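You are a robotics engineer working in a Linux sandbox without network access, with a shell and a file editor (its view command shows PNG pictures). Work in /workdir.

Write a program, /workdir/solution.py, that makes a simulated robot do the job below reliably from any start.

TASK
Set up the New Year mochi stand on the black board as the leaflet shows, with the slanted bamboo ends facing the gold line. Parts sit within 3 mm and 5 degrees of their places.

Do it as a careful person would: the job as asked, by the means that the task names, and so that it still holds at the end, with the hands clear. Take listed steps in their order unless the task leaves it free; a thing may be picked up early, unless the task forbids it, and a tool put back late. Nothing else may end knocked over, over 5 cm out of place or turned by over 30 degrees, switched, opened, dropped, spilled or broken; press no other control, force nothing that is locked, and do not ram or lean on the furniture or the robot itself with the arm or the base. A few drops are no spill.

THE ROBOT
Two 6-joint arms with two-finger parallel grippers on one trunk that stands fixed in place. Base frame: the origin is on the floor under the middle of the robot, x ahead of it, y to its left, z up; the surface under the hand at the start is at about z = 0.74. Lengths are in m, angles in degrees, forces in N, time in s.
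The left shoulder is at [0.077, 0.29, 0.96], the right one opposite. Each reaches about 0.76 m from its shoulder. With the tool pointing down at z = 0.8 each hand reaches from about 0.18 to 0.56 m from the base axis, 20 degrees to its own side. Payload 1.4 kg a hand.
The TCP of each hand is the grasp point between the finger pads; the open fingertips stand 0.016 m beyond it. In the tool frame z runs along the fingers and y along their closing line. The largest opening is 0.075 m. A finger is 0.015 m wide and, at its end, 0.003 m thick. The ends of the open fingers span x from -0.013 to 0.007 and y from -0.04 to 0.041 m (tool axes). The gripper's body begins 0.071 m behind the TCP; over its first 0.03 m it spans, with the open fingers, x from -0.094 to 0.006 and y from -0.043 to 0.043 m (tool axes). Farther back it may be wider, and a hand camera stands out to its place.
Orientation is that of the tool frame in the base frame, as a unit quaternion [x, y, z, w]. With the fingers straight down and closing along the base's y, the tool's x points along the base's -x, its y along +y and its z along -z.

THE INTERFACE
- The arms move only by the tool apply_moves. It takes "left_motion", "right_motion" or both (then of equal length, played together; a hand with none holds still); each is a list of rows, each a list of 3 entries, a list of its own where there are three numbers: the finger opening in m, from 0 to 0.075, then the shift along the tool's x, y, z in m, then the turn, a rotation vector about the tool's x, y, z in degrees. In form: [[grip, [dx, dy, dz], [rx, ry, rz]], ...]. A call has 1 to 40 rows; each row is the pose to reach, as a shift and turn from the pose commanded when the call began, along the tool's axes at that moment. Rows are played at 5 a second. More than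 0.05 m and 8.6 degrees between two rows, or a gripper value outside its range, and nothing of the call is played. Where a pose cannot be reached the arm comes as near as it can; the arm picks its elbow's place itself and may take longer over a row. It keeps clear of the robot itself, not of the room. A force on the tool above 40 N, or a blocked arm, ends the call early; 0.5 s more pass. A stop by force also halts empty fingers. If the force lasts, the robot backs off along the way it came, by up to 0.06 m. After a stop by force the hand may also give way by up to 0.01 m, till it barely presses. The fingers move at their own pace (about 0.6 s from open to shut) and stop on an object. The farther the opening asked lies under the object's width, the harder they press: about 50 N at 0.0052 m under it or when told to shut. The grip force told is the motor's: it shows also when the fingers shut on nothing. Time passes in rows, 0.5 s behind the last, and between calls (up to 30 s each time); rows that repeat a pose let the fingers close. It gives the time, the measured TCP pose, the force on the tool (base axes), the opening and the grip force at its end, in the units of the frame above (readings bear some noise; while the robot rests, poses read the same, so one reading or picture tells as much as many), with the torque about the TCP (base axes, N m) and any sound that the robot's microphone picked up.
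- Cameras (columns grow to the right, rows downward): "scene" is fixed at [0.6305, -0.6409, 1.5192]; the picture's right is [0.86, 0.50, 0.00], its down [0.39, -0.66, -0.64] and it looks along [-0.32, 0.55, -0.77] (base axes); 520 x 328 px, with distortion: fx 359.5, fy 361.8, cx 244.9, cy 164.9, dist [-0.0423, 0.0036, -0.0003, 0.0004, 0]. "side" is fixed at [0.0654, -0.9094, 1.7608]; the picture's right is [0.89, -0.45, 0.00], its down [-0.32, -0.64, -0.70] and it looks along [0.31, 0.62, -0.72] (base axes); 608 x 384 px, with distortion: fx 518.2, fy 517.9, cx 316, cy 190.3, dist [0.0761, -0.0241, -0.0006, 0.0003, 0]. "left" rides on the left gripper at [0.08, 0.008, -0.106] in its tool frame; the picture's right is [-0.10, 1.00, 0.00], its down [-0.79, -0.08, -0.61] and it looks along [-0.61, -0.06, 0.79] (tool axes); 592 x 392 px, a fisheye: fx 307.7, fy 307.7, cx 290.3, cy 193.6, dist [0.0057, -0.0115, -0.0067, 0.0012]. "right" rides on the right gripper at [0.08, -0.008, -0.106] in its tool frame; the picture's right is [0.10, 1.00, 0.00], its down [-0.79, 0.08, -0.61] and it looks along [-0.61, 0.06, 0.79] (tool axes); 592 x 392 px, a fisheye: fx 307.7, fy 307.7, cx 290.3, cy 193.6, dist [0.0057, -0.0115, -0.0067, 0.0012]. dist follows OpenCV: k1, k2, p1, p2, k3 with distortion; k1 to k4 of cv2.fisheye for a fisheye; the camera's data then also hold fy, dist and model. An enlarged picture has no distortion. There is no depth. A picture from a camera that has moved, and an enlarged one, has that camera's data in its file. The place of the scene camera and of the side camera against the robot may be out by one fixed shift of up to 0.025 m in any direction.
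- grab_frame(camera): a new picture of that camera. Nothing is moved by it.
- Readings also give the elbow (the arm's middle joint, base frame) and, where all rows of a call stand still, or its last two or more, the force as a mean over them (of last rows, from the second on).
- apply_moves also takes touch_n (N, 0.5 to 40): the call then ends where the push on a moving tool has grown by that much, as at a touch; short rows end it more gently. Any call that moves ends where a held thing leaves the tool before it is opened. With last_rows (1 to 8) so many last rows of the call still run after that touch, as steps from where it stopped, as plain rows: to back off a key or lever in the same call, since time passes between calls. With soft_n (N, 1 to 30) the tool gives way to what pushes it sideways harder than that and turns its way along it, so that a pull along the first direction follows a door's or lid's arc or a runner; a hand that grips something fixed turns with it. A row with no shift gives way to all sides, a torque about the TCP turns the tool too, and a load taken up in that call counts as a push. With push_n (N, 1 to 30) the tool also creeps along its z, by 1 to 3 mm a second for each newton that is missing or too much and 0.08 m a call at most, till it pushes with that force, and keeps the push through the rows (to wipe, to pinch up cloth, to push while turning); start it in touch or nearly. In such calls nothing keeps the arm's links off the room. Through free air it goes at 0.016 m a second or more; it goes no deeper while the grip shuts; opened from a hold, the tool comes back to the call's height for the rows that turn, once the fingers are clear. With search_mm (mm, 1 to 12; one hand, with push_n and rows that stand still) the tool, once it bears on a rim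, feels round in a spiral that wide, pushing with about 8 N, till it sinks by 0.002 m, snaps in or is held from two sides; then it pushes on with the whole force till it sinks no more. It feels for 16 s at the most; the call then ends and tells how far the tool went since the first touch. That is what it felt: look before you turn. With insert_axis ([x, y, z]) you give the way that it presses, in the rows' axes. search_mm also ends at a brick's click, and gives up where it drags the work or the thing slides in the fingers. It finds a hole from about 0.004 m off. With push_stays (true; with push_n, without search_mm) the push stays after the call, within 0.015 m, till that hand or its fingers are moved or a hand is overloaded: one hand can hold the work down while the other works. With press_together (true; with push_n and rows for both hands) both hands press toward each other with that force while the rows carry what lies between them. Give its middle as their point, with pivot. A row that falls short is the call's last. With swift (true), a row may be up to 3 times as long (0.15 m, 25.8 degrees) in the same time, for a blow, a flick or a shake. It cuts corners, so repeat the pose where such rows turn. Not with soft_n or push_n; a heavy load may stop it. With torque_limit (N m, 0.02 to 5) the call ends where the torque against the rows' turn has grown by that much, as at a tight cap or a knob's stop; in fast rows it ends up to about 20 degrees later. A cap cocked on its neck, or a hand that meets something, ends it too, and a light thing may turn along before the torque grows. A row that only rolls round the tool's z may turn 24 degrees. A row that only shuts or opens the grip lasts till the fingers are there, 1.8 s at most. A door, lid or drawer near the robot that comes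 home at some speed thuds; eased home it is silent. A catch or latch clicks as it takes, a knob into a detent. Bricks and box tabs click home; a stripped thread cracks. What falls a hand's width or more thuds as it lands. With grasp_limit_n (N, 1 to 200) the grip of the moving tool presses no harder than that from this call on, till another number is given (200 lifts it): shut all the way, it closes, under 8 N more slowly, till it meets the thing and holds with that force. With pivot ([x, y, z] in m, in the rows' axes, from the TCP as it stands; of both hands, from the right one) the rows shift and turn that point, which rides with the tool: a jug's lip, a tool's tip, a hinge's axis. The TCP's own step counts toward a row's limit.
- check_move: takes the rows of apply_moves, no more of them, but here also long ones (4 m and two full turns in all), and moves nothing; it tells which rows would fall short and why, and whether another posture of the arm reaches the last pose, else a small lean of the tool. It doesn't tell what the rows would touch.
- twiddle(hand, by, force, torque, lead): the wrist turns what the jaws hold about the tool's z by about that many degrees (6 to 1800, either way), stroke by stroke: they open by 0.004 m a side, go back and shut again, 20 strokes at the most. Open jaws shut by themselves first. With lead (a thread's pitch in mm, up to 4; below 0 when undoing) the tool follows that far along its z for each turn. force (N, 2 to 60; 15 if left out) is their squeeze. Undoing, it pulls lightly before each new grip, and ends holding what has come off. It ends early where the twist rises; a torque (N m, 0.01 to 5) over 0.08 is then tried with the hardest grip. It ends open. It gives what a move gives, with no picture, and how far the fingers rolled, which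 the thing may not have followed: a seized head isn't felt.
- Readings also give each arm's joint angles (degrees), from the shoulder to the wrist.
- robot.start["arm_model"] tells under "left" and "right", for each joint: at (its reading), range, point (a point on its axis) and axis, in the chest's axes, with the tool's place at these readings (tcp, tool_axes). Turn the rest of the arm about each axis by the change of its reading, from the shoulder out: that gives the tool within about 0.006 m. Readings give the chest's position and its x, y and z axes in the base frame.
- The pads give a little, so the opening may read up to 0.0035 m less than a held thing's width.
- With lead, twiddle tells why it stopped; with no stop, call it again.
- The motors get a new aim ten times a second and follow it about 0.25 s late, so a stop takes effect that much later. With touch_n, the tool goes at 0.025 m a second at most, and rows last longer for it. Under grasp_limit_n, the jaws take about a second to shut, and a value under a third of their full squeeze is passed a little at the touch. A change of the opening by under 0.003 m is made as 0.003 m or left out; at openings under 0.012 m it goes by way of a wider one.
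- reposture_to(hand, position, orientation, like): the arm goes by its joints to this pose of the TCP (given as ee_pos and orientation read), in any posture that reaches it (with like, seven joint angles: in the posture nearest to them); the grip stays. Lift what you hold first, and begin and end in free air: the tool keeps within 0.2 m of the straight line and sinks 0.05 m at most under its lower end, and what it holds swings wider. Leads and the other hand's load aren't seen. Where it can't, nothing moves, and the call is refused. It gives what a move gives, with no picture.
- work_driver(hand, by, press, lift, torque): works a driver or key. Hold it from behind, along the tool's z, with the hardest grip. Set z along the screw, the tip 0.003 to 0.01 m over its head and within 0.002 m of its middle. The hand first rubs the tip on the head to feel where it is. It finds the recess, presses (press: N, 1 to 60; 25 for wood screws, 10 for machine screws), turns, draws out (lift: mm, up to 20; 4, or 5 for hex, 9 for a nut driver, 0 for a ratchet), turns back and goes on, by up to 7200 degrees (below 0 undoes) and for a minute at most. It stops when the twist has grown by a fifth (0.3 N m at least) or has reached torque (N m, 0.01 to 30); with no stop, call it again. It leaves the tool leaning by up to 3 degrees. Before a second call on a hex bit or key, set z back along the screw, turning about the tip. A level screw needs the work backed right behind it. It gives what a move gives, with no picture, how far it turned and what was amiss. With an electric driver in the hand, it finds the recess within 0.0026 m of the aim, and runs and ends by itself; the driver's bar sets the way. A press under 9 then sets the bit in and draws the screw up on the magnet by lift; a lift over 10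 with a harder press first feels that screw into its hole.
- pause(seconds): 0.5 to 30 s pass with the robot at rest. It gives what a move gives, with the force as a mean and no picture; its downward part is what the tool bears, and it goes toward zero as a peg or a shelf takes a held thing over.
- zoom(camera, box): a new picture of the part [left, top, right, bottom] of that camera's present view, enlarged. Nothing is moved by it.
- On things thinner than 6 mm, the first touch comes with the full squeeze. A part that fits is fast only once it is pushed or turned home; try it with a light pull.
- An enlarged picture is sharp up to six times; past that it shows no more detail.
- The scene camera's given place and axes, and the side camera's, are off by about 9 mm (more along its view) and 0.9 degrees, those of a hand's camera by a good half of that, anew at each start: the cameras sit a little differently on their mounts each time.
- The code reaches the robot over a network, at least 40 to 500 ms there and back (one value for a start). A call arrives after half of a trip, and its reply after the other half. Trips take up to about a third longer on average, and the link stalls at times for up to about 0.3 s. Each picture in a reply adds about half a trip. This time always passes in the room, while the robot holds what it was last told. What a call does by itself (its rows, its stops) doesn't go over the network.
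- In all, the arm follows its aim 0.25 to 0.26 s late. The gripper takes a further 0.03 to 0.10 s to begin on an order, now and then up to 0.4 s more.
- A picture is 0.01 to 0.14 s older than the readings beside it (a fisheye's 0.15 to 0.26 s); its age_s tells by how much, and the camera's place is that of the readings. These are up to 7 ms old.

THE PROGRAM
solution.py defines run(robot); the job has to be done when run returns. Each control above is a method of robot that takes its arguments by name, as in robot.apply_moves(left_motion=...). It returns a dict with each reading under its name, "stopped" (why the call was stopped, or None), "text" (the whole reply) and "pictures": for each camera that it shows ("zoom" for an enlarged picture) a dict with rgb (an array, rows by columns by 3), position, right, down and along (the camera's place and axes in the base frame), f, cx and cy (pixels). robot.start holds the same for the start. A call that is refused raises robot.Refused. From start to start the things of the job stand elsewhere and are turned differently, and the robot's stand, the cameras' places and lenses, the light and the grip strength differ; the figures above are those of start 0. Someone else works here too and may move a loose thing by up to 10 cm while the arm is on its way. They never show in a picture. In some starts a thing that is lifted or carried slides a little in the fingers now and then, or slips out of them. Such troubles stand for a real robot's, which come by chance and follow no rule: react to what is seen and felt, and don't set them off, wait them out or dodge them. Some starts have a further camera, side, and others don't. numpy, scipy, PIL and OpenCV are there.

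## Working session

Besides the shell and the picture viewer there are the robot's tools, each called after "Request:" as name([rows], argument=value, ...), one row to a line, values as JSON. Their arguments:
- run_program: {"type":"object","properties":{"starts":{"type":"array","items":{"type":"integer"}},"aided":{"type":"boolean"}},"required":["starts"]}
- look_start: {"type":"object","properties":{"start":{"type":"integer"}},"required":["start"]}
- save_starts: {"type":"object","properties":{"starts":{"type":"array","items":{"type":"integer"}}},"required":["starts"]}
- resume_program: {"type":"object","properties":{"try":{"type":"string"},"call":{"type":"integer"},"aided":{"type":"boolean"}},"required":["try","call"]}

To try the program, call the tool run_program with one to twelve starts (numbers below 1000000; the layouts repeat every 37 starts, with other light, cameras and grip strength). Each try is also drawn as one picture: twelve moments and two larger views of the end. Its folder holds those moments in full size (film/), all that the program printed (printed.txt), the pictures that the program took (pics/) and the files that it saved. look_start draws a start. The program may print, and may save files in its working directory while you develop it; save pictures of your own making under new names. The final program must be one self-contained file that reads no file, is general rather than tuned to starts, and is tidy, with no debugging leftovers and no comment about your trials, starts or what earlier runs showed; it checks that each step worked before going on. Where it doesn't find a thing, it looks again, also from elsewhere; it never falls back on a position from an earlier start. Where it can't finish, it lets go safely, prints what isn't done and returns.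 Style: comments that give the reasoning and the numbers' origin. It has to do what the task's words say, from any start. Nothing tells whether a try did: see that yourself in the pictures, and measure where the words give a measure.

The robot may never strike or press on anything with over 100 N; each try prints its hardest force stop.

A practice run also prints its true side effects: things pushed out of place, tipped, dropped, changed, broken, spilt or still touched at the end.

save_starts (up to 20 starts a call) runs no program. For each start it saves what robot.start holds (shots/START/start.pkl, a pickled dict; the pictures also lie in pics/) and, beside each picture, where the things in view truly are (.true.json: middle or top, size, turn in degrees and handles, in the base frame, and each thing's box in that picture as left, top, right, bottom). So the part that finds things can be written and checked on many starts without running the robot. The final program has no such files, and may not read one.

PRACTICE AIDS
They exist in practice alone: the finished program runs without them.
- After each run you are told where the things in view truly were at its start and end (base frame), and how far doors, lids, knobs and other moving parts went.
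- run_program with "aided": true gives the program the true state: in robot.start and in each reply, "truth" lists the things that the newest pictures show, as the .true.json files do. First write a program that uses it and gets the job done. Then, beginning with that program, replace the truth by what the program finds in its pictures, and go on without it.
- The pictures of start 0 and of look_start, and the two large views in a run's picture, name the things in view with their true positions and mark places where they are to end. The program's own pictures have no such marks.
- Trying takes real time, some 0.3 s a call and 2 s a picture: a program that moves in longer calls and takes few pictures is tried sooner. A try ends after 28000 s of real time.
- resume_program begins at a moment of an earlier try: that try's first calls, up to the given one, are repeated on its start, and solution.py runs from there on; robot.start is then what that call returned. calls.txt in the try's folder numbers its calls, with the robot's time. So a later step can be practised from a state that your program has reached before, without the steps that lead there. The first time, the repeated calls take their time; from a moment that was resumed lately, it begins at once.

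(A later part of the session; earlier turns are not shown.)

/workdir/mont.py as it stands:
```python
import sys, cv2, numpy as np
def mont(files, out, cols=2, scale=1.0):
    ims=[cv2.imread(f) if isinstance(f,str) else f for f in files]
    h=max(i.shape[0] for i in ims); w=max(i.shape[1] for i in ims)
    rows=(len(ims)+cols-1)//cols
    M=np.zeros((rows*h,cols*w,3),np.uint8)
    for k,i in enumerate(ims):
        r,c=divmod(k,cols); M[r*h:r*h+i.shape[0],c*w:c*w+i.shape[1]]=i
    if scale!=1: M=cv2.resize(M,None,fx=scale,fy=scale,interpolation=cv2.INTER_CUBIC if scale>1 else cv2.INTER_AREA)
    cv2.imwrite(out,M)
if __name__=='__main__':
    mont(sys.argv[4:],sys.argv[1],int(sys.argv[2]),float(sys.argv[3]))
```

View /workdir/tmp/a.png

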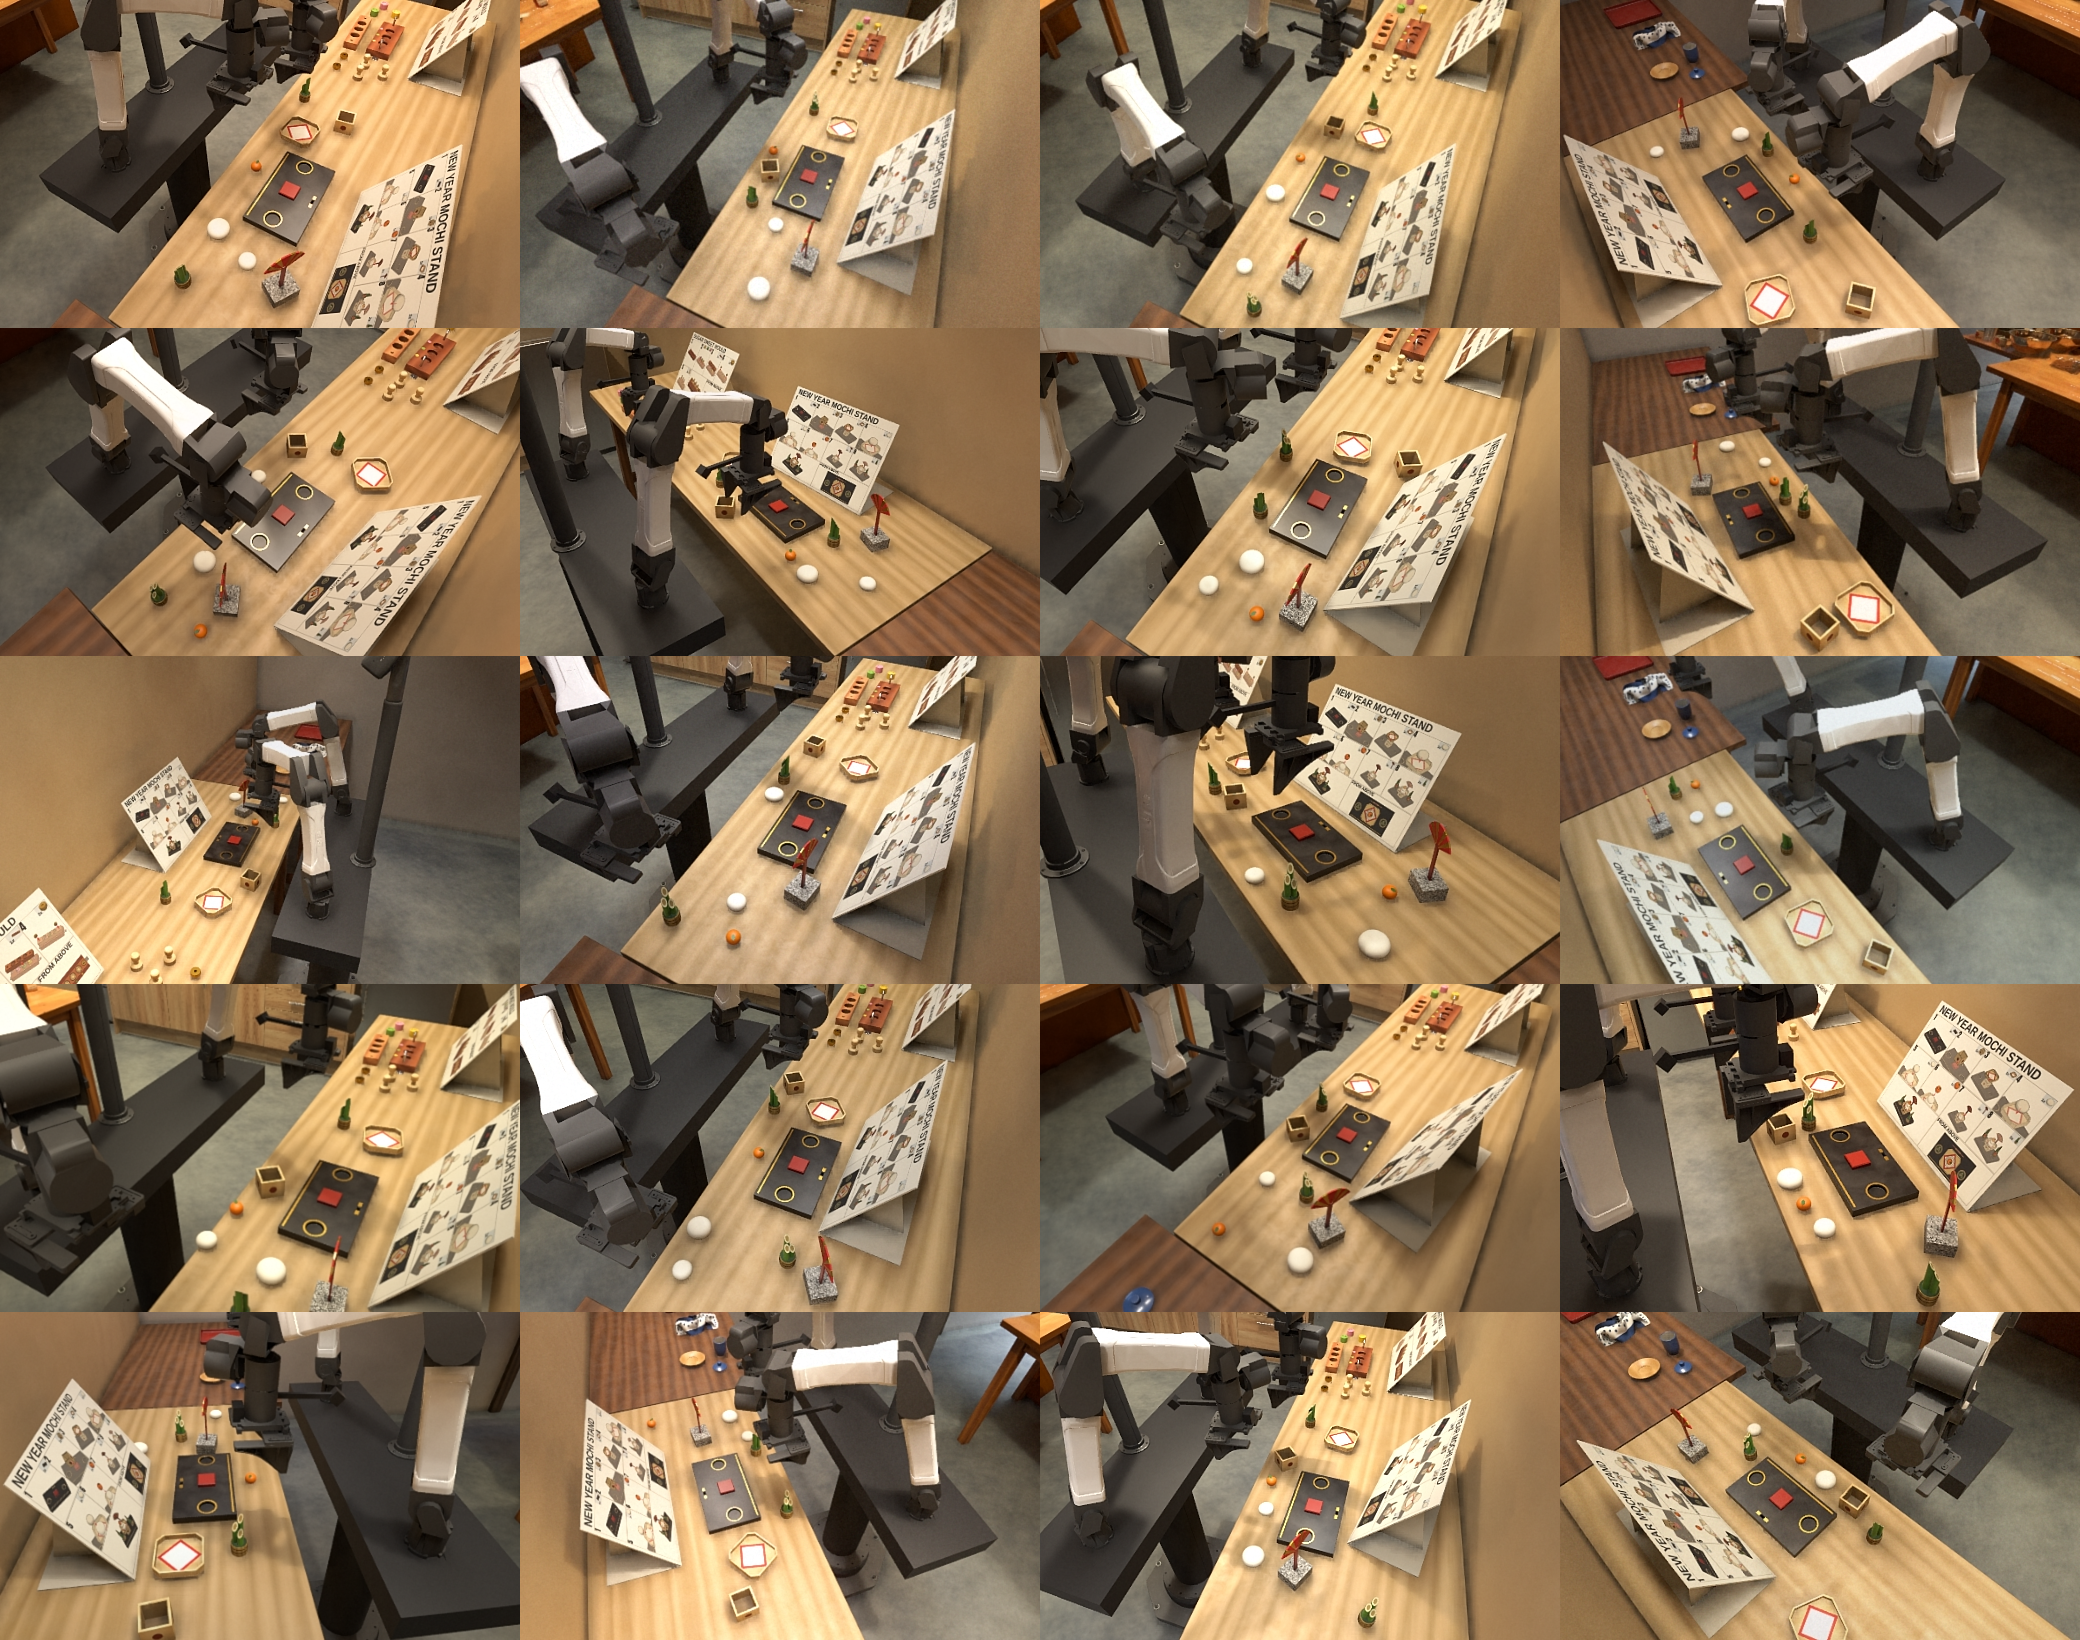

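```bash
cd /workdir; cat > solution.py <<'EOF'
import time
def run(robot):
    for b in ([345,25,432,80],[390,45,477,100],[430,70,517,125],[325,70,412,125],[370,100,457,155],[410,115,497,170],[315,95,402,150],[365,135,452,200]):
        robot.zoom(camera="scene", box=b)
    t=time.time()
    r=robot.apply_moves(right_motion=[[0.075,[0,0,-0.02],[0,0,0]]])
    print(r['text']); print(r.keys(), r['pictures'].keys(), time.time()-t)
    for k,v in r['pictures'].items(): print(k,{a:b for a,b in v.items() if a!='rgb'})
    t=time.time()
    r=robot.check_move(right_motion=[[0.075,[-0.9,0,-0.02],[0,0,0]]])
    print(r, time.time()-t)
    r=robot.check_move(right_motion=[[0.075,[-0.1,0,-0.02],[0,0,0]]])
    print(r)
    t=time.time()
    r=robot.pause(seconds=0.5)
    print(r, time.time()-t)
    t=time.time()
    r=robot.grab_frame(camera='right')
    print(r['text'], r.keys(), time.time()-t)
    r=robot.zoom(camera='right',box=[200,100,400,232])
    print(r['text'], r.keys(),{a:b for a,b in r['pictures']['zoom'].items() if a!='rgb'})
    r=robot.zoom(camera='right',box=[0,0,200,132])
    print(r['text'], r.keys(),{a:b for a,b in r['pictures']['zoom'].items() if a!='rgb'})
    r=robot.zoom(camera='right',box=[0,0,592,392])
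    print(r['text'], r.keys(),{a:b for a,b in r['pictures']['zoom'].items() if a!='rgb'})
    t=time.time()
    r=robot.reposture_to(hand='right',position=[0.35,-0.2,1.0],orientation=[0,1,0,0])
    print(r, time.time()-t)
EOF
```

```text
(no output)
```

Request:
run_program(starts=[15])

```text
start 15: the program ran to its end; ended at 5 s after 17 calls; force stops 0; side effects: none; picture: runs/003_start15/film.png
truly, at the start (base frame, m): wooden pedestal middle [0.426, 0.079, 0.764], turned -175.0 degrees; offering dish middle [0.603, 0.241, 0.753], turned 93.0 degrees; large round mochi middle [0.396, -0.083, 0.751], turned 135.0 degrees; small round mochi middle [0.417, -0.235, 0.749], turned 96.0 degrees; little orange middle [0.399, -0.164, 0.752], turned -119.0 degrees; paper fan middle [0.613, -0.335, 0.827], turned -122.0 degrees; bamboo posy middle [0.502, 0.085, 0.791], turned -70.0 degrees; bamboo posy middle [0.528, -0.43, 0.791], turned 63.0 degrees; lacquer board middle [0.558, -0.095, 0.756], turned -90.0 degrees; stone holder middle [0.614, -0.336, 0.757], turned -122.0 degrees
truly, at the end (base frame, m): wooden pedestal middle [0.426, 0.079, 0.764], turned -175.0 degrees; offering dish middle [0.603, 0.241, 0.753], turned 93.0 degrees; large round mochi middle [0.396, -0.083, 0.751], turned 135.0 degrees; small round mochi middle [0.417, -0.235, 0.749], turned 96.0 degrees; little orange middle [0.399, -0.164, 0.752], turned -119.0 degrees; paper fan middle [0.613, -0.335, 0.827], turned -122.0 degrees; bamboo posy middle [0.502, 0.085, 0.791], turned -70.0 degrees; bamboo posy middle [0.528, -0.43, 0.791], turned 63.0 degrees; lacquer board middle [0.558, -0.095, 0.756], turned -90.0 degrees; stone holder middle [0.614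, -0.336, 0.757], turned -122.0 degrees
 0.0144]), 'down': array([0.7863, 0.0741, 0.6134]), 'along': array([ 0.6089,  0.0757, -0.7896]), 'f': 850.0, 'cx': 264.9, 'cy': 379.7, 'age_s': 0.223}
0.99 times; it has an f, cx and cy of its own dict_keys(['stopped', 'text', '0.99 times; it has an f, cx and cy of its own', 'pictures']) {'position': array([ 0.2023, -0.1891,  1.1377]), 'right': array([-0.105 ,  0.9943,  0.0144]), 'down': array([0.7863, 0.0741, 0.6135]), 'along': array([ 0.6089,  0.0758, -0.7896]), 'f': 305.9, 'cx': 655.8, 'cy': 655.8, 'age_s': 0.22}
0.45 times; it has an f, cx and cy of its own dict_keys(['stopped', 'text', '0.45 times; it has an f, cx and cy of its own', 'pictures']) {'position': array([ 0.2023, -0.1891,  1.1377]), 'right': array([-0.105 ,  0.9943,  0.0144]), 'down': array([0.7863, 0.0741, 0.6135]), 'along': array([ 0.609 ,  0.0758, -0.7895]), 'f': 138.0, 'cx': 295.8, 'cy': 295.8, 'age_s': 0.24}
{'stopped': None, 'text': 'time_s: 4.5\nleft_ee_pos: [0.3025, 0.1351, 0.9607]\nleft_orientation: [0.006, 1.0, -0.006, -0.002]\nleft_contact_force: [1.0, -0.4, 1.2]\nleft_moment: [-0.02, 0.01, 0.02]\nleft_gripper_width: 0.0751\nleft_grasp_force: 0.1\nleft_joint angles: [29.6, 12.9, 0.0, 94.7, 72.4, 89.3, 29.0]\nleft_elbow: [0.129, 0.2609, 1.217]\nright_ee_pos: [0.3409, -0.1993, 0.9972]\nright_orientation: [0.014, 1.0, -0.002, -0.017]\nright_contact_force: [-2.9, -1.1, -2.9]\nright_moment: [0.05, 0.12, -0.1]\nright_gripper_width: 0.0751\nright_grasp_force: 0.1\nright_joint angles: [16.8, 17.0, 0.0, 81.5, 83.6, 89.6, 18.4]\nright_elbow: [0.1531, -0.272, 1.213]\nchest position: [0.0001, -0.0001, 0.96]\nchest axes: [[1.0, 0.0, -0.0001], [0.0, 1.0, 0.0], [0.0001, 0.0, 1.0]]', 'time_s': 4.5, 'left_ee_pos': [0.3025, 0.1351, 0.9607], 'left_orientation': [0.006, 1.0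, -0.006, -0.002], 'left_contact_force': [1.0, -0.4, 1.2], 'left_moment': [-0.02, 0.01, 0.02], 'left_gripper_width': 0.0751, 'left_grasp_force': 0.1, 'left_joint angles': [29.6, 12.9, 0.0, 94.7, 72.4, 89.3, 29.0], 'left_elbow': [0.129, 0.2609, 1.217], 'right_ee_pos': [0.3409, -0.1993, 0.9972], 'right_orientation': [0.014, 1.0, -0.002, -0.017], 'right_contact_force': [-2.9, -1.1, -2.9], 'right_moment': [0.05, 0.12, -0.1], 'right_gripper_width': 0.0751, 'right_grasp_force': 0.1, 'right_joint angles': [16.8, 17.0, 0.0, 81.5, 83.6, 89.6, 18.4], 'right_elbow': [0.1531, -0.272, 1.213], 'chest position': [0.0001, -0.0001, 0.96], 'chest axes': [[1.0, 0.0, -0.0001], [0.0, 1.0, 0.0], [0.0001, 0.0, 1.0]], 'pictures': {}} 1.0364153385162354
```

```bash
cd /workdir; cat runs/003_start15/printed.txt | cut -c1-1500 | head -60; ls runs/003_start15/pics; cat runs/003_start15/calls.txt; python3 mont.py tmp/a.png 3 1.3 runs/003_start15/pics/00{1,2,3,4,5,6,7,8}_zoom.png
```

```text
time_s: 1.8
left_ee_pos: [0.3025, 0.1351, 0.9607]
left_orientation: [0.006, 1.0, -0.006, -0.002]
left_contact_force: [-0.7, 0.4, 0.1]
left_moment: [0.02, 0.01, -0.01]
left_gripper_width: 0.0751
left_grasp_force: 0.0
left_joint angles: [29.6, 12.9, 0.0, 94.7, 72.4, 89.3, 29.0]
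left_elbow: [0.129, 0.2609, 1.217]
right_ee_pos: [0.2843, -0.1779, 1.0295]
right_orientation: [-0.004, 1.0, 0.011, 0.007]
right_contact_force: [-1.3, -0.7, -1.7]
right_moment: [0.01, -0.03, -0.04]
right_gripper_width: 0.0751
right_grasp_force: 0.1
right_joint angles: [24.1, 4.8, 0.0, 88.2, 85.9, 89.3, 23.6]
right_elbow: [0.098, -0.283, 1.223]
right joints allow a turn about the tool's z of: [90.0, -150.0]
chest position: [-0.0, -0.0001, 0.96]
chest axes: [[1.0, 0.0, 0.0], [0.0, 1.0, 0.0], [0.0, 0.0, 1.0]]
dict_keys(['stopped', 'text', 'time_s', 'left_ee_pos', 'left_orientation', 'left_contact_force', 'left_moment', 'left_gripper_width', 'left_grasp_force', 'left_joint angles', 'left_elbow', 'right_ee_pos', 'right_orientation', 'right_contact_force', 'right_moment', 'right_gripper_width', 'right_grasp_force', 'right_joint angles', 'right_elbow', "right joints allow a turn about the tool's z of", 'chest position', 'chest axes', 'pictures']) dict_keys([]) 0.8807463645935059
{'stopped': None, 'text': 'right hand would fall short: row 1 (row 1: joint 4 at its end (1 is at the shoulder); short by 0.877 m and 0.0 degrees; no clear posture reaches the last pose from here)', 'right hand would fall short': 'row 1 (row 1: joint 4 at its end (1 is at the shoulder); short by 0.877 m and 0.0 degrees; no clear posture reaches the last pose from here)', 'pictures': {}} 0.46499204635620117
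{'stopped': None, 'text': 'right hand would fall short: row 1 (row 1: joint 4 at its end (1 is at the shoulder); short by 0.091 m and 0.0 degrees; no clear posture reaches the last pose from here; it does with the tool turned by [11.0, -11.0, 0.0] degrees about the base axes)', 'right hand would fall short': 'row 1 (row 1: joint 4 at its end (1 is at the shoulder); short by 0.091 m and 0.0 degrees; no clear posture reaches the last pose from here; it does with the tool turned by [11.0, -11.0, 0.0] degrees about the base axes)', 'pictures': {}}
{'stopped': None, 'text': 'time_s: 3.1\nleft_ee_pos: [0.3025, 0.1351, 0.9607]\nleft_orientation: [0.006, 1.0, -0.006, -0.002]\nleft_contact_force: [-0.1, 0.0, -0.3]\nleft_mean force: [0.14, -0.02, -0.2]\nleft_moment: [-0.04, -0.01, 0.0]\nleft_gripper_width: 0.0751\nleft_grasp_force: 0.1\nleft_joint angles: [29.6, 12.9, 0.0, 94.7, 72.4, 89.3, 29.0]\nleft_elbow: [0.129, 0.2609, 1.217]\nright_ee_pos: [0.2809, -0.1796, 1.0306]\nright_orientation: [-0.004, 1.0, 0.007, 0.0]\nright_contact_force: [-2.8, -1.0, -2.9]\nright_mean force: [-2.39, -1.3, -2.51]\nright_moment: [0.0, -0.04, -0.02]\nright_gripper_width: 0.0751\nright_grasp_force: 0.0\nright_joint angles: [24.1, 4.8, 0.0, 88.1, 86.8, 89.3, 23.6]\nright_elbow: [0.098, -0.283, 1.223]\nchest position: [-0.0, -0.0001, 0.96]\nchest axes: [[1.0, 0.0, 0.0], [0.0, 1.0, 0.0], [0.0, 0.0, 1.0]]', 'time_s': 3.1, 'left_ee_pos': [0.3025, 0.1351, 0.9607], 'left_orientation': [0.006, 1.0, -0.006, -0.002], 'left_contact_force': [-0.1, 0.0, -0.3], 'left_mean force': [0.14, -0.02, -0.2], 'left_moment': [-0.04, -0.01, 0.0], 'left_gripper_width': 0.0751, 'left_grasp_force': 0.1, 'left_joint angles': [29.6, 12.9, 0.0, 94.7, 72.4, 89.3, 29.0], 'left_elbow': [0.129, 0.2609, 1.217], 'right_ee_pos': [0.2809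, -0.1796, 1.0306], 'right_orientation': [-0.004, 1.0, 0.007, 0.0], 'right_contact_force': [-2.8, -1.0, -2.9], 'right_mean force': [-2.39, -1.3, -2.51], 'right_moment': [0.0, -0.04, -0.02], 'right_gripper_width': 0.0751, 'right_grasp_force': 0.0, 'ri
taken dict_keys(['stopped', 'text', 'taken', 'pictures']) 1.6482863426208496
2.76 times; it has an f, cx and cy of its own dict_keys(['stopped', 'text', '2.76 times; it has an f, cx and cy of its own', 'pictures']) {'position': array([ 0.2023, -0.1891,  1.1377]), 'right': array([-0.105 ,  0.9943,  0.0144]), 'down': array([0.7863, 0.0741, 0.6134]), 'along': array([ 0.6089,  0.0757, -0.7896]), 'f': 850.0, 'cx': 264.9, 'cy': 379.7, 'age_s': 0.223}
0.99 times; it has an f, cx and cy of its own dict_keys(['stopped', 'text', '0.99 times; it has an f, cx and cy of its own', 'pictures']) {'position': array([ 0.2023, -0.1891,  1.1377]), 'right': array([-0.105 ,  0.9943,  0.0144]), 'down': array([0.7863, 0.0741, 0.6135]), 'along': array([ 0.6089,  0.0758, -0.7896]), 'f': 305.9, 'cx': 655.8, 'cy': 655.8, 'age_s': 0.22}
0.45 times; it has an f, cx and cy of its own dict_keys(['stopped', 'text', '0.45 times; it has an f, cx and cy of its own', 'pictures']) {'position': array([ 0.2023, -0.1891,  1.1377]), 'right': array([-0.105 ,  0.9943,  0.0144]), 'down': array([0.7863, 0.0741, 0.6135]), 'along': array([ 0.609 ,  0.0758, -0.7895]), 'f': 138.0, 'cx': 295.8, 'cy': 295.8, 'age_s': 0.24}
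{'stopped': None, 'text': 'time_s: 4.5\nleft_ee_pos: [0.3025, 0.1351, 0.9607]\nleft_orientation: [0.006, 1.0, -0.006, -0.002]\nleft_contact_force: [1.0, -0.4, 1.2]\nleft_moment: [-0.02, 0.01, 0.02]\nleft_gripper_width: 0.0751\nleft_grasp_force: 0.1\nleft_joint angles: [29.6, 12.9, 0.0, 94.7, 72.4, 89.3, 29.0]\nleft_elbow: [0.129, 0.2609, 1.217]\nright_ee_pos: [0.3409, -0.1993, 0.9972]\nright_orientation: [0.014, 1.0, -0.002, -0.017]\nright_contact_force: [-2.9, -1.1, -2.9]\nright_moment: [0.05, 0.12, -0.1]\nright_gripper_width: 0.0751\nright_grasp_force: 0.1\nright_joint angles: [16.8, 17.0, 0.0, 81.5, 83.6, 89.6, 18.4]\nright_elbow: [0.1531, -0.272, 1.213]\nchest position: [0.0001, -0.0001, 0.96]\nchest axes: [[1.0, 0.0, -0.0001], [0.0, 1.0, 0.0], [0.0001, 0.0, 1.0]]', 'time_s': 4.5, 'left_ee_pos': [0.3025, 0.1351, 0.9607], 'left_orientation': [0.006, 1.0, -0.006, -0.002], 'left_contact_force': [1.0, -0.4, 1.2], 'left_moment': [-0.02, 0.01, 0.02], 'left_gripper_width': 0.0751, 'left_grasp_force': 0.1, 'left_joint angles': [29.6, 12.9, 0.0, 94.7, 72.4, 89.3, 29.0], 'left_elbow': [0.129, 0.2609, 1.217], 'right_ee_pos': [0.3409, -0.1993, 0.9972], 'right_orientation': [0.014, 1.0, -0.002, -0.017], 'right_contact_force': [-2.9, -1.1, -2.9], 'right_moment': [0.05, 0.12, -0.1], 'right_gripper_width': 0.0751, 'right_grasp_force': 0.1, 'right_joint angles': [16.8, 17.0, 0.0, 81.5, 83.6, 89.6, 18.4], 'right_elbow': [0.1531, -0.272, 1.213], 'chest position': [0.0001, -0.0001, 0.96], 'c
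000_left.json
000_left.png
000_right.json
000_right.png
000_scene.json
000_scene.png
000_side.json
000_side.png
001_zoom.json
001_zoom.png
002_zoom.json
002_zoom.png
003_zoom.json
003_zoom.png
004_zoom.json
004_zoom.png
005_zoom.json
005_zoom.png
006_zoom.json
006_zoom.png
007_zoom.json
007_zoom.png
008_zoom.json
008_zoom.png
013_right.json
013_right.png
014_zoom.json
014_zoom.png
015_zoom.json
015_zoom.png
016_zoom.json
016_zoom.png
1 0.1 s zoom
2 0.2 s zoom
3 0.3 s zoom
4 0.5 s zoom
5 0.6 s zoom
6 0.7 s zoom
7 0.9 s zoom
8 1.0 s zoom
9 1.8 s apply_moves
10 1.9 s check_move
11 2.0 s check_move
12 3.1 s pause
13 3.2 s grab_frame
14 3.3 s zoom
15 3.4 s zoom
16 3.6 s zoom
17 4.5 s reposture_to
```

View /workdir/tmp/a.png

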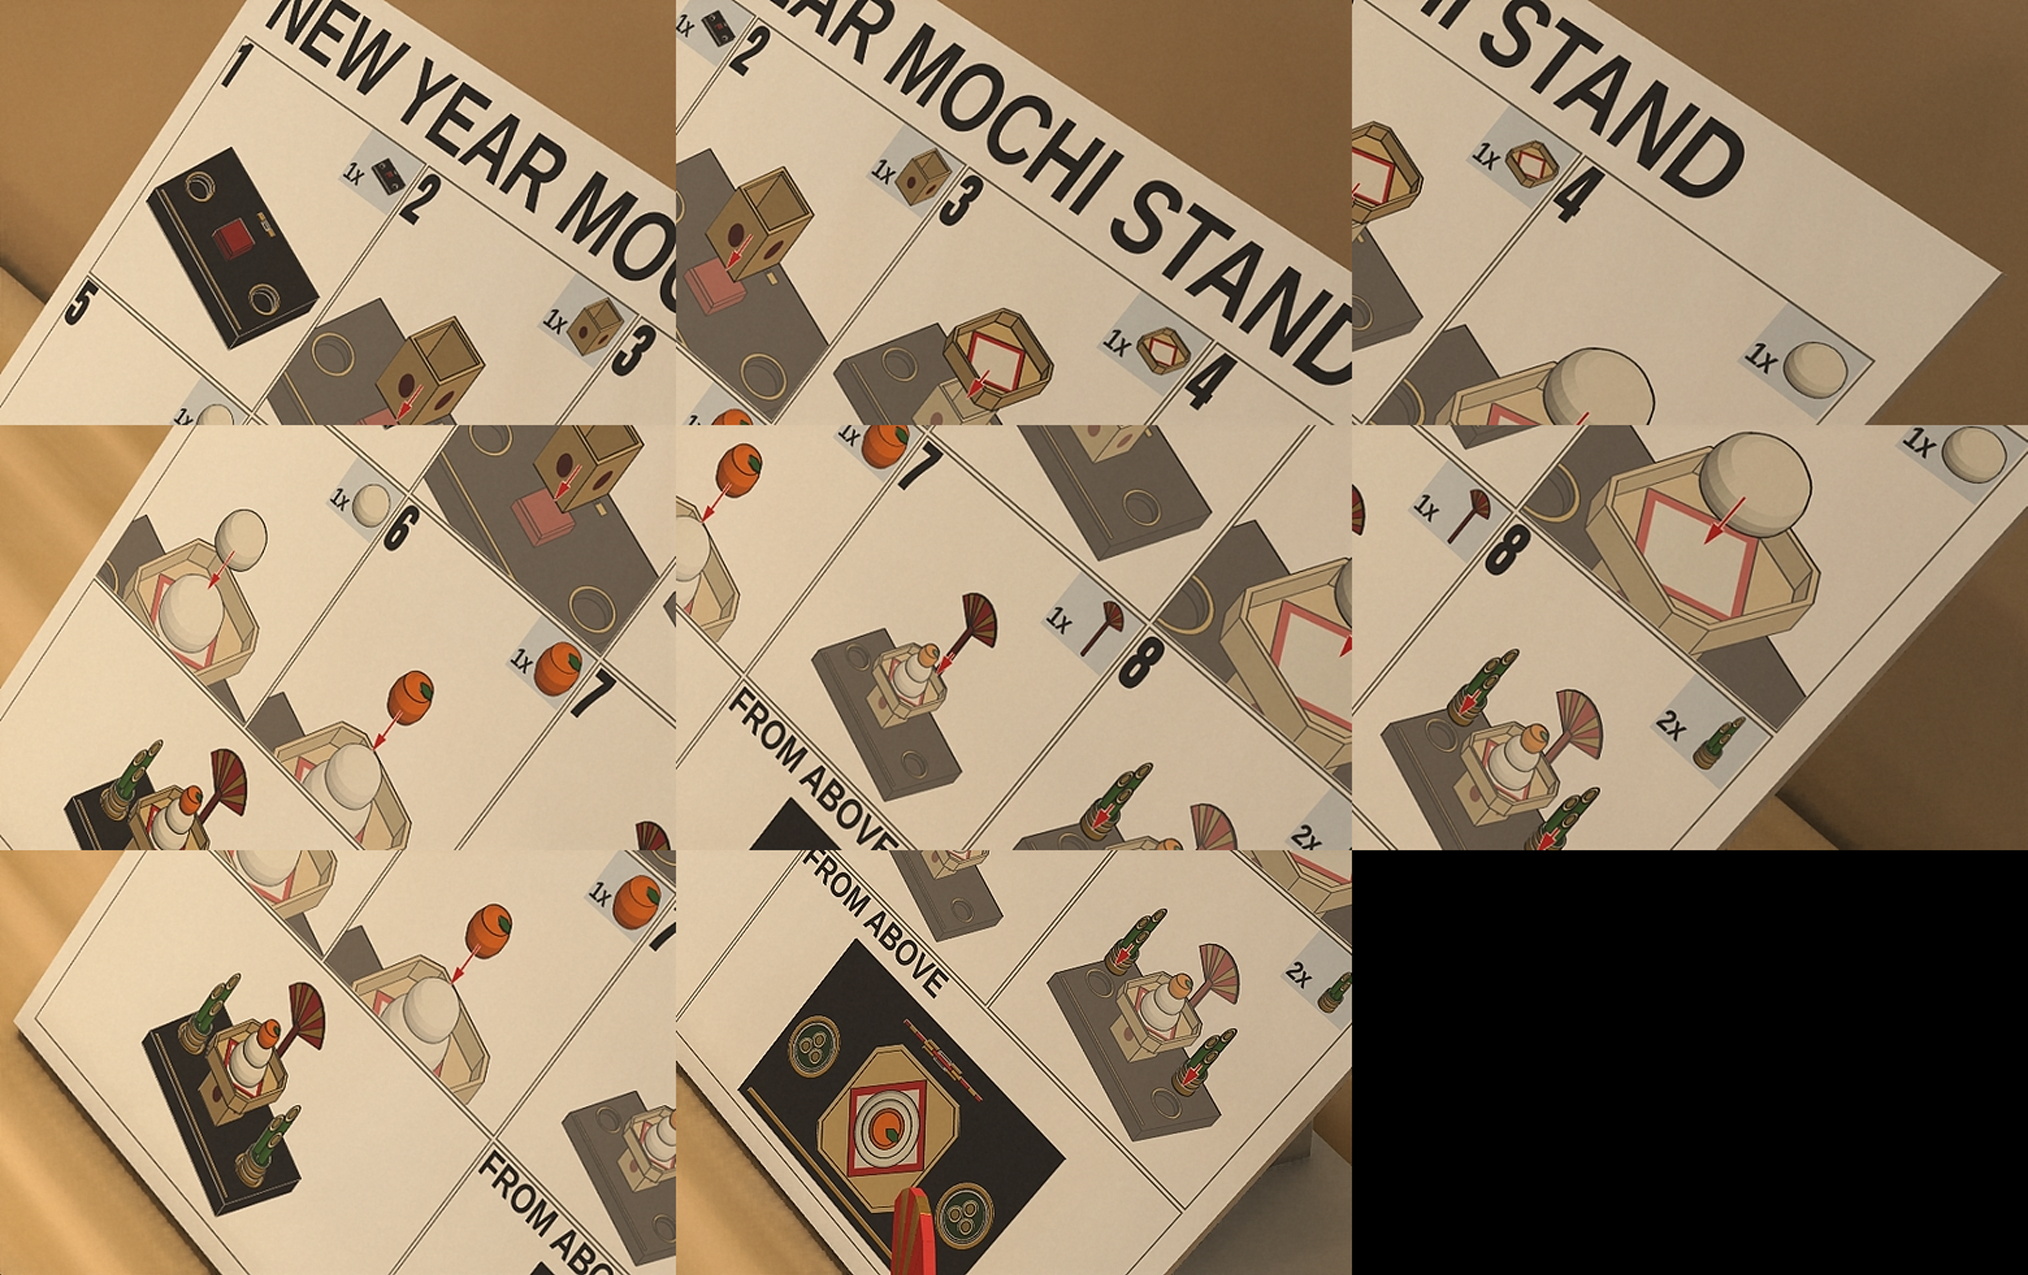

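```bash
mkdir -p /workdir/src /workdir/exp; cd /workdir; cat > exp/base.py <<'EOF'
import time, pickle
import numpy as np
from scipy.spatial.transform import Rotation as Rot
JI=[0,1,3,4,5,6]
def rotm(v): return Rot.from_rotvec(v).as_matrix()
def rotv(R): return Rot.from_matrix(R).as_rotvec()
def Rz(a): return rotm([0,0,np.radians(a)])
def Ry(a): return rotm([0,np.radians(a),0])
def Rx(a): return rotm([np.radians(a),0,0])
DOWN=np.diag([-1.,1,-1])
class Kin:
    def __init__(s,m,chest=(0,0,0.96)):
        s.at=np.radians(np.array(m['at'])[JI]); s.rng=np.radians(np.array(m['range'])[JI])
        s.pt=np.array(m['point'])[JI]+chest; a=np.array(m['axis'])[JI]; s.ax=a/np.linalg.norm(a,axis=1)[:,None]
        s.p0=np.array(m['tcp'])+chest
        u,_,v=np.linalg.svd(np.array(m['tool_axes']).T); s.R0=u@v
    def fk(s,q,full=False):
        R=np.eye(3); t=np.zeros(3); ax=[]; pt=[]
        Rs=Rot.from_rotvec(s.ax*(q-s.at)[:,None]).as_matrix()
        for i in range(6):
            ax.append(R@s.ax[i]); pt.append(R@s.pt[i]+t)
            t=t+R@(s.pt[i]-Rs[i]@s.pt[i]); R=R@Rs[i]
        p=R@s.p0+t; R=R@s.R0
        if full: return p,R,np.array(ax),np.array(pt)
        return p,R
    def jac(s,q):
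        p,R,ax,pt=s.fk(q,True)
        return p,R,np.vstack([np.cross(ax,p-pt).T,ax.T])
    def ik(s,p,R,q):
        q=q.copy()
        for i in range(60):
            pc,Rc,J=s.jac(q); e=np.r_[p-pc,rotv(R@Rc.T)]
            if np.abs(e).max()<1e-6: break
            d=np.linalg.solve(J.T@J+1e-6*np.eye(6),J.T@e)
            q+=d*min(1,0.3/np.abs(d).max())
        ok=np.abs(e).max()<1e-4 and (q>s.rng[:,0]).all() and (q<s.rng[:,1]).all()
        return q,ok
class Arm:
    def __init__(s,robot,side):
        s.r=robot; s.side=side; s.k=Kin(robot.start['arm_model'][side]); s.grip=0.075; s.log=[]
        s.read(robot.start); s.cp,s.cR=s.p,s.R; s.cq=s.q.copy()
    def read(s,r):
        s.last=r
        s.p=np.array(r[s.side+'_ee_pos']); s.R=Rot.from_quat(r[s.side+'_orientation']).as_matrix()
        s.qr=np.radians(np.array(r[s.side+'_joint angles'])[JI])
        q=s.qr.copy()
        for i in range(2):
            pc,Rc,J=s.k.jac(q); e=np.r_[(s.p-pc)/1e-4,rotv(s.R@Rc.T)/6e-4,(s.qr-q)/5e-4]
            A=np.vstack([J[:3]/1e-4,J[3:]/6e-4,np.eye(6)/5e-4]); q=q+np.linalg.lstsq(A,e,rcond=None)[0]
        s.q=q; s.F=np.array(r[s.side+'_contact_force']); s.w=r[s.side+'_gripper_width']
    def note(s,tag):
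        s.log.append(dict(tag=tag,cq=s.cq.copy(),q=s.q.copy(),r={k:v for k,v in s.last.items() if k not in('pictures','arm_model','text')}))
    def reposture(s,p,R):
        r=s.r.reposture_to(hand=s.side,position=list(map(float,p)),orientation=Rot.from_matrix(R).as_quat().tolist())
        s.read(r); s.cp,s.cR=np.array(p,float),R; s.cq,_=s.k.ik(s.cp,R,s.q); s.note('rep'); return r
    def play(s,poses,tag='',**kw):
        rows=[[float(s.grip),(s.cR.T@(p-s.cp)).tolist(),np.degrees(rotv(s.cR.T@R)).tolist()] for p,R in poses]
        r=s.r.apply_moves(**{s.side+'_motion':rows},**kw)
        s.cp,s.cR=poses[-1]; s.read(r); s.cq,_=s.k.ik(s.cp,s.cR,s.q); s.note(tag)
        if r['stopped']: print('STOP',r['stopped'])
        return r
    def line(s,p,R,step=0.03,hold=0,tag='',**kw):
        p=np.array(p,float); v=rotv(s.cR.T@R)
        n=int(max(1,np.ceil(np.linalg.norm(p-s.cp)/step),np.ceil(np.degrees(np.linalg.norm(v))/7)))
        return s.play([(s.cp+(p-s.cp)*i/n,s.cR@rotm(v*i/n)) for i in list(range(1,n+1))+[n]*hold],tag,**kw)
    def joints(s,q,**kw):
        return s.line(*s.k.fk(q),**kw)
    def pause(s,t):
        s.read(s.r.pause(seconds=t)); s.note('pause')
EOF
cat > exp/e1.py <<'EOF'
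def run(robot):
    a=Arm(robot,'right')
    a.reposture([0.42,-0.2,0.95],DOWN)
    for i in range(4): a.pause(0.5)
    q0=a.cq.copy()
    for d in [1,2,3,3.3,3.6,3,2.5,2,1.5,1,0.5,0,-0.5,-1,-1.2,-1.4,-1,-0.5,0,0.5,1,1.5,2,2.2,2.4,2.6,-3,0]:
        a.joints(q0+np.radians(d)*np.array([1,1,1,1.5,1.5,1.5]),tag=f'{d}')
        a.pause(0.5); a.pause(1.5)
    pickle.dump(a.log,open('log.pkl','wb'))
EOF
cat exp/base.py exp/e1.py > solution.py
```

```text
(no output)
```

Request:
run_program(starts=[0])

```text
start 0: the program ran to its end; ended at 117 s after 89 calls; force stops 0; side effects: none; picture: runs/004_start0/film.png
truly, at the start (base frame, m): wooden pedestal middle [0.487, 0.238, 0.764], turned 9.0 degrees; offering dish middle [0.378, 0.134, 0.753], turned -95.0 degrees; large round mochi middle [0.344, -0.281, 0.751], turned -64.0 degrees; small round mochi middle [0.45, -0.319, 0.749], turned 103.0 degrees; little orange middle [0.328, -0.056, 0.752], turned 90.0 degrees; paper fan middle [0.547, -0.341, 0.827], turned -122.0 degrees; bamboo posy middle [0.321, 0.301, 0.791], turned -132.0 degrees; bamboo posy middle [0.347, -0.435, 0.791], turned -126.0 degrees; lacquer board middle [0.458, -0.095, 0.756], turned -90.0 degrees
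truly, at the end (base frame, m): wooden pedestal middle [0.487, 0.238, 0.764], turned 9.0 degrees; offering dish middle [0.378, 0.134, 0.753], turned -95.0 degrees; large round mochi middle [0.344, -0.281, 0.751], turned -64.0 degrees; small round mochi middle [0.45, -0.319, 0.749], turned 103.0 degrees; little orange middle [0.328, -0.056, 0.752], turned 90.0 degrees; paper fan middle [0.547, -0.341, 0.827], turned -122.0 degrees; bamboo posy middle [0.321, 0.301, 0.791], turned -132.0 degrees; bamboo posy middle [0.347, -0.435, 0.791], turned -126.0 degrees; lacquer board middle [0.458, -0.095, 0.756], turned -90.0 degrees; stone holder middle [0.548, -0.342, 0.757], turned -122.0 degrees; mochi stand leaflet middle [0.727, -0.188, 0.873], turned -87.0 degrees
```

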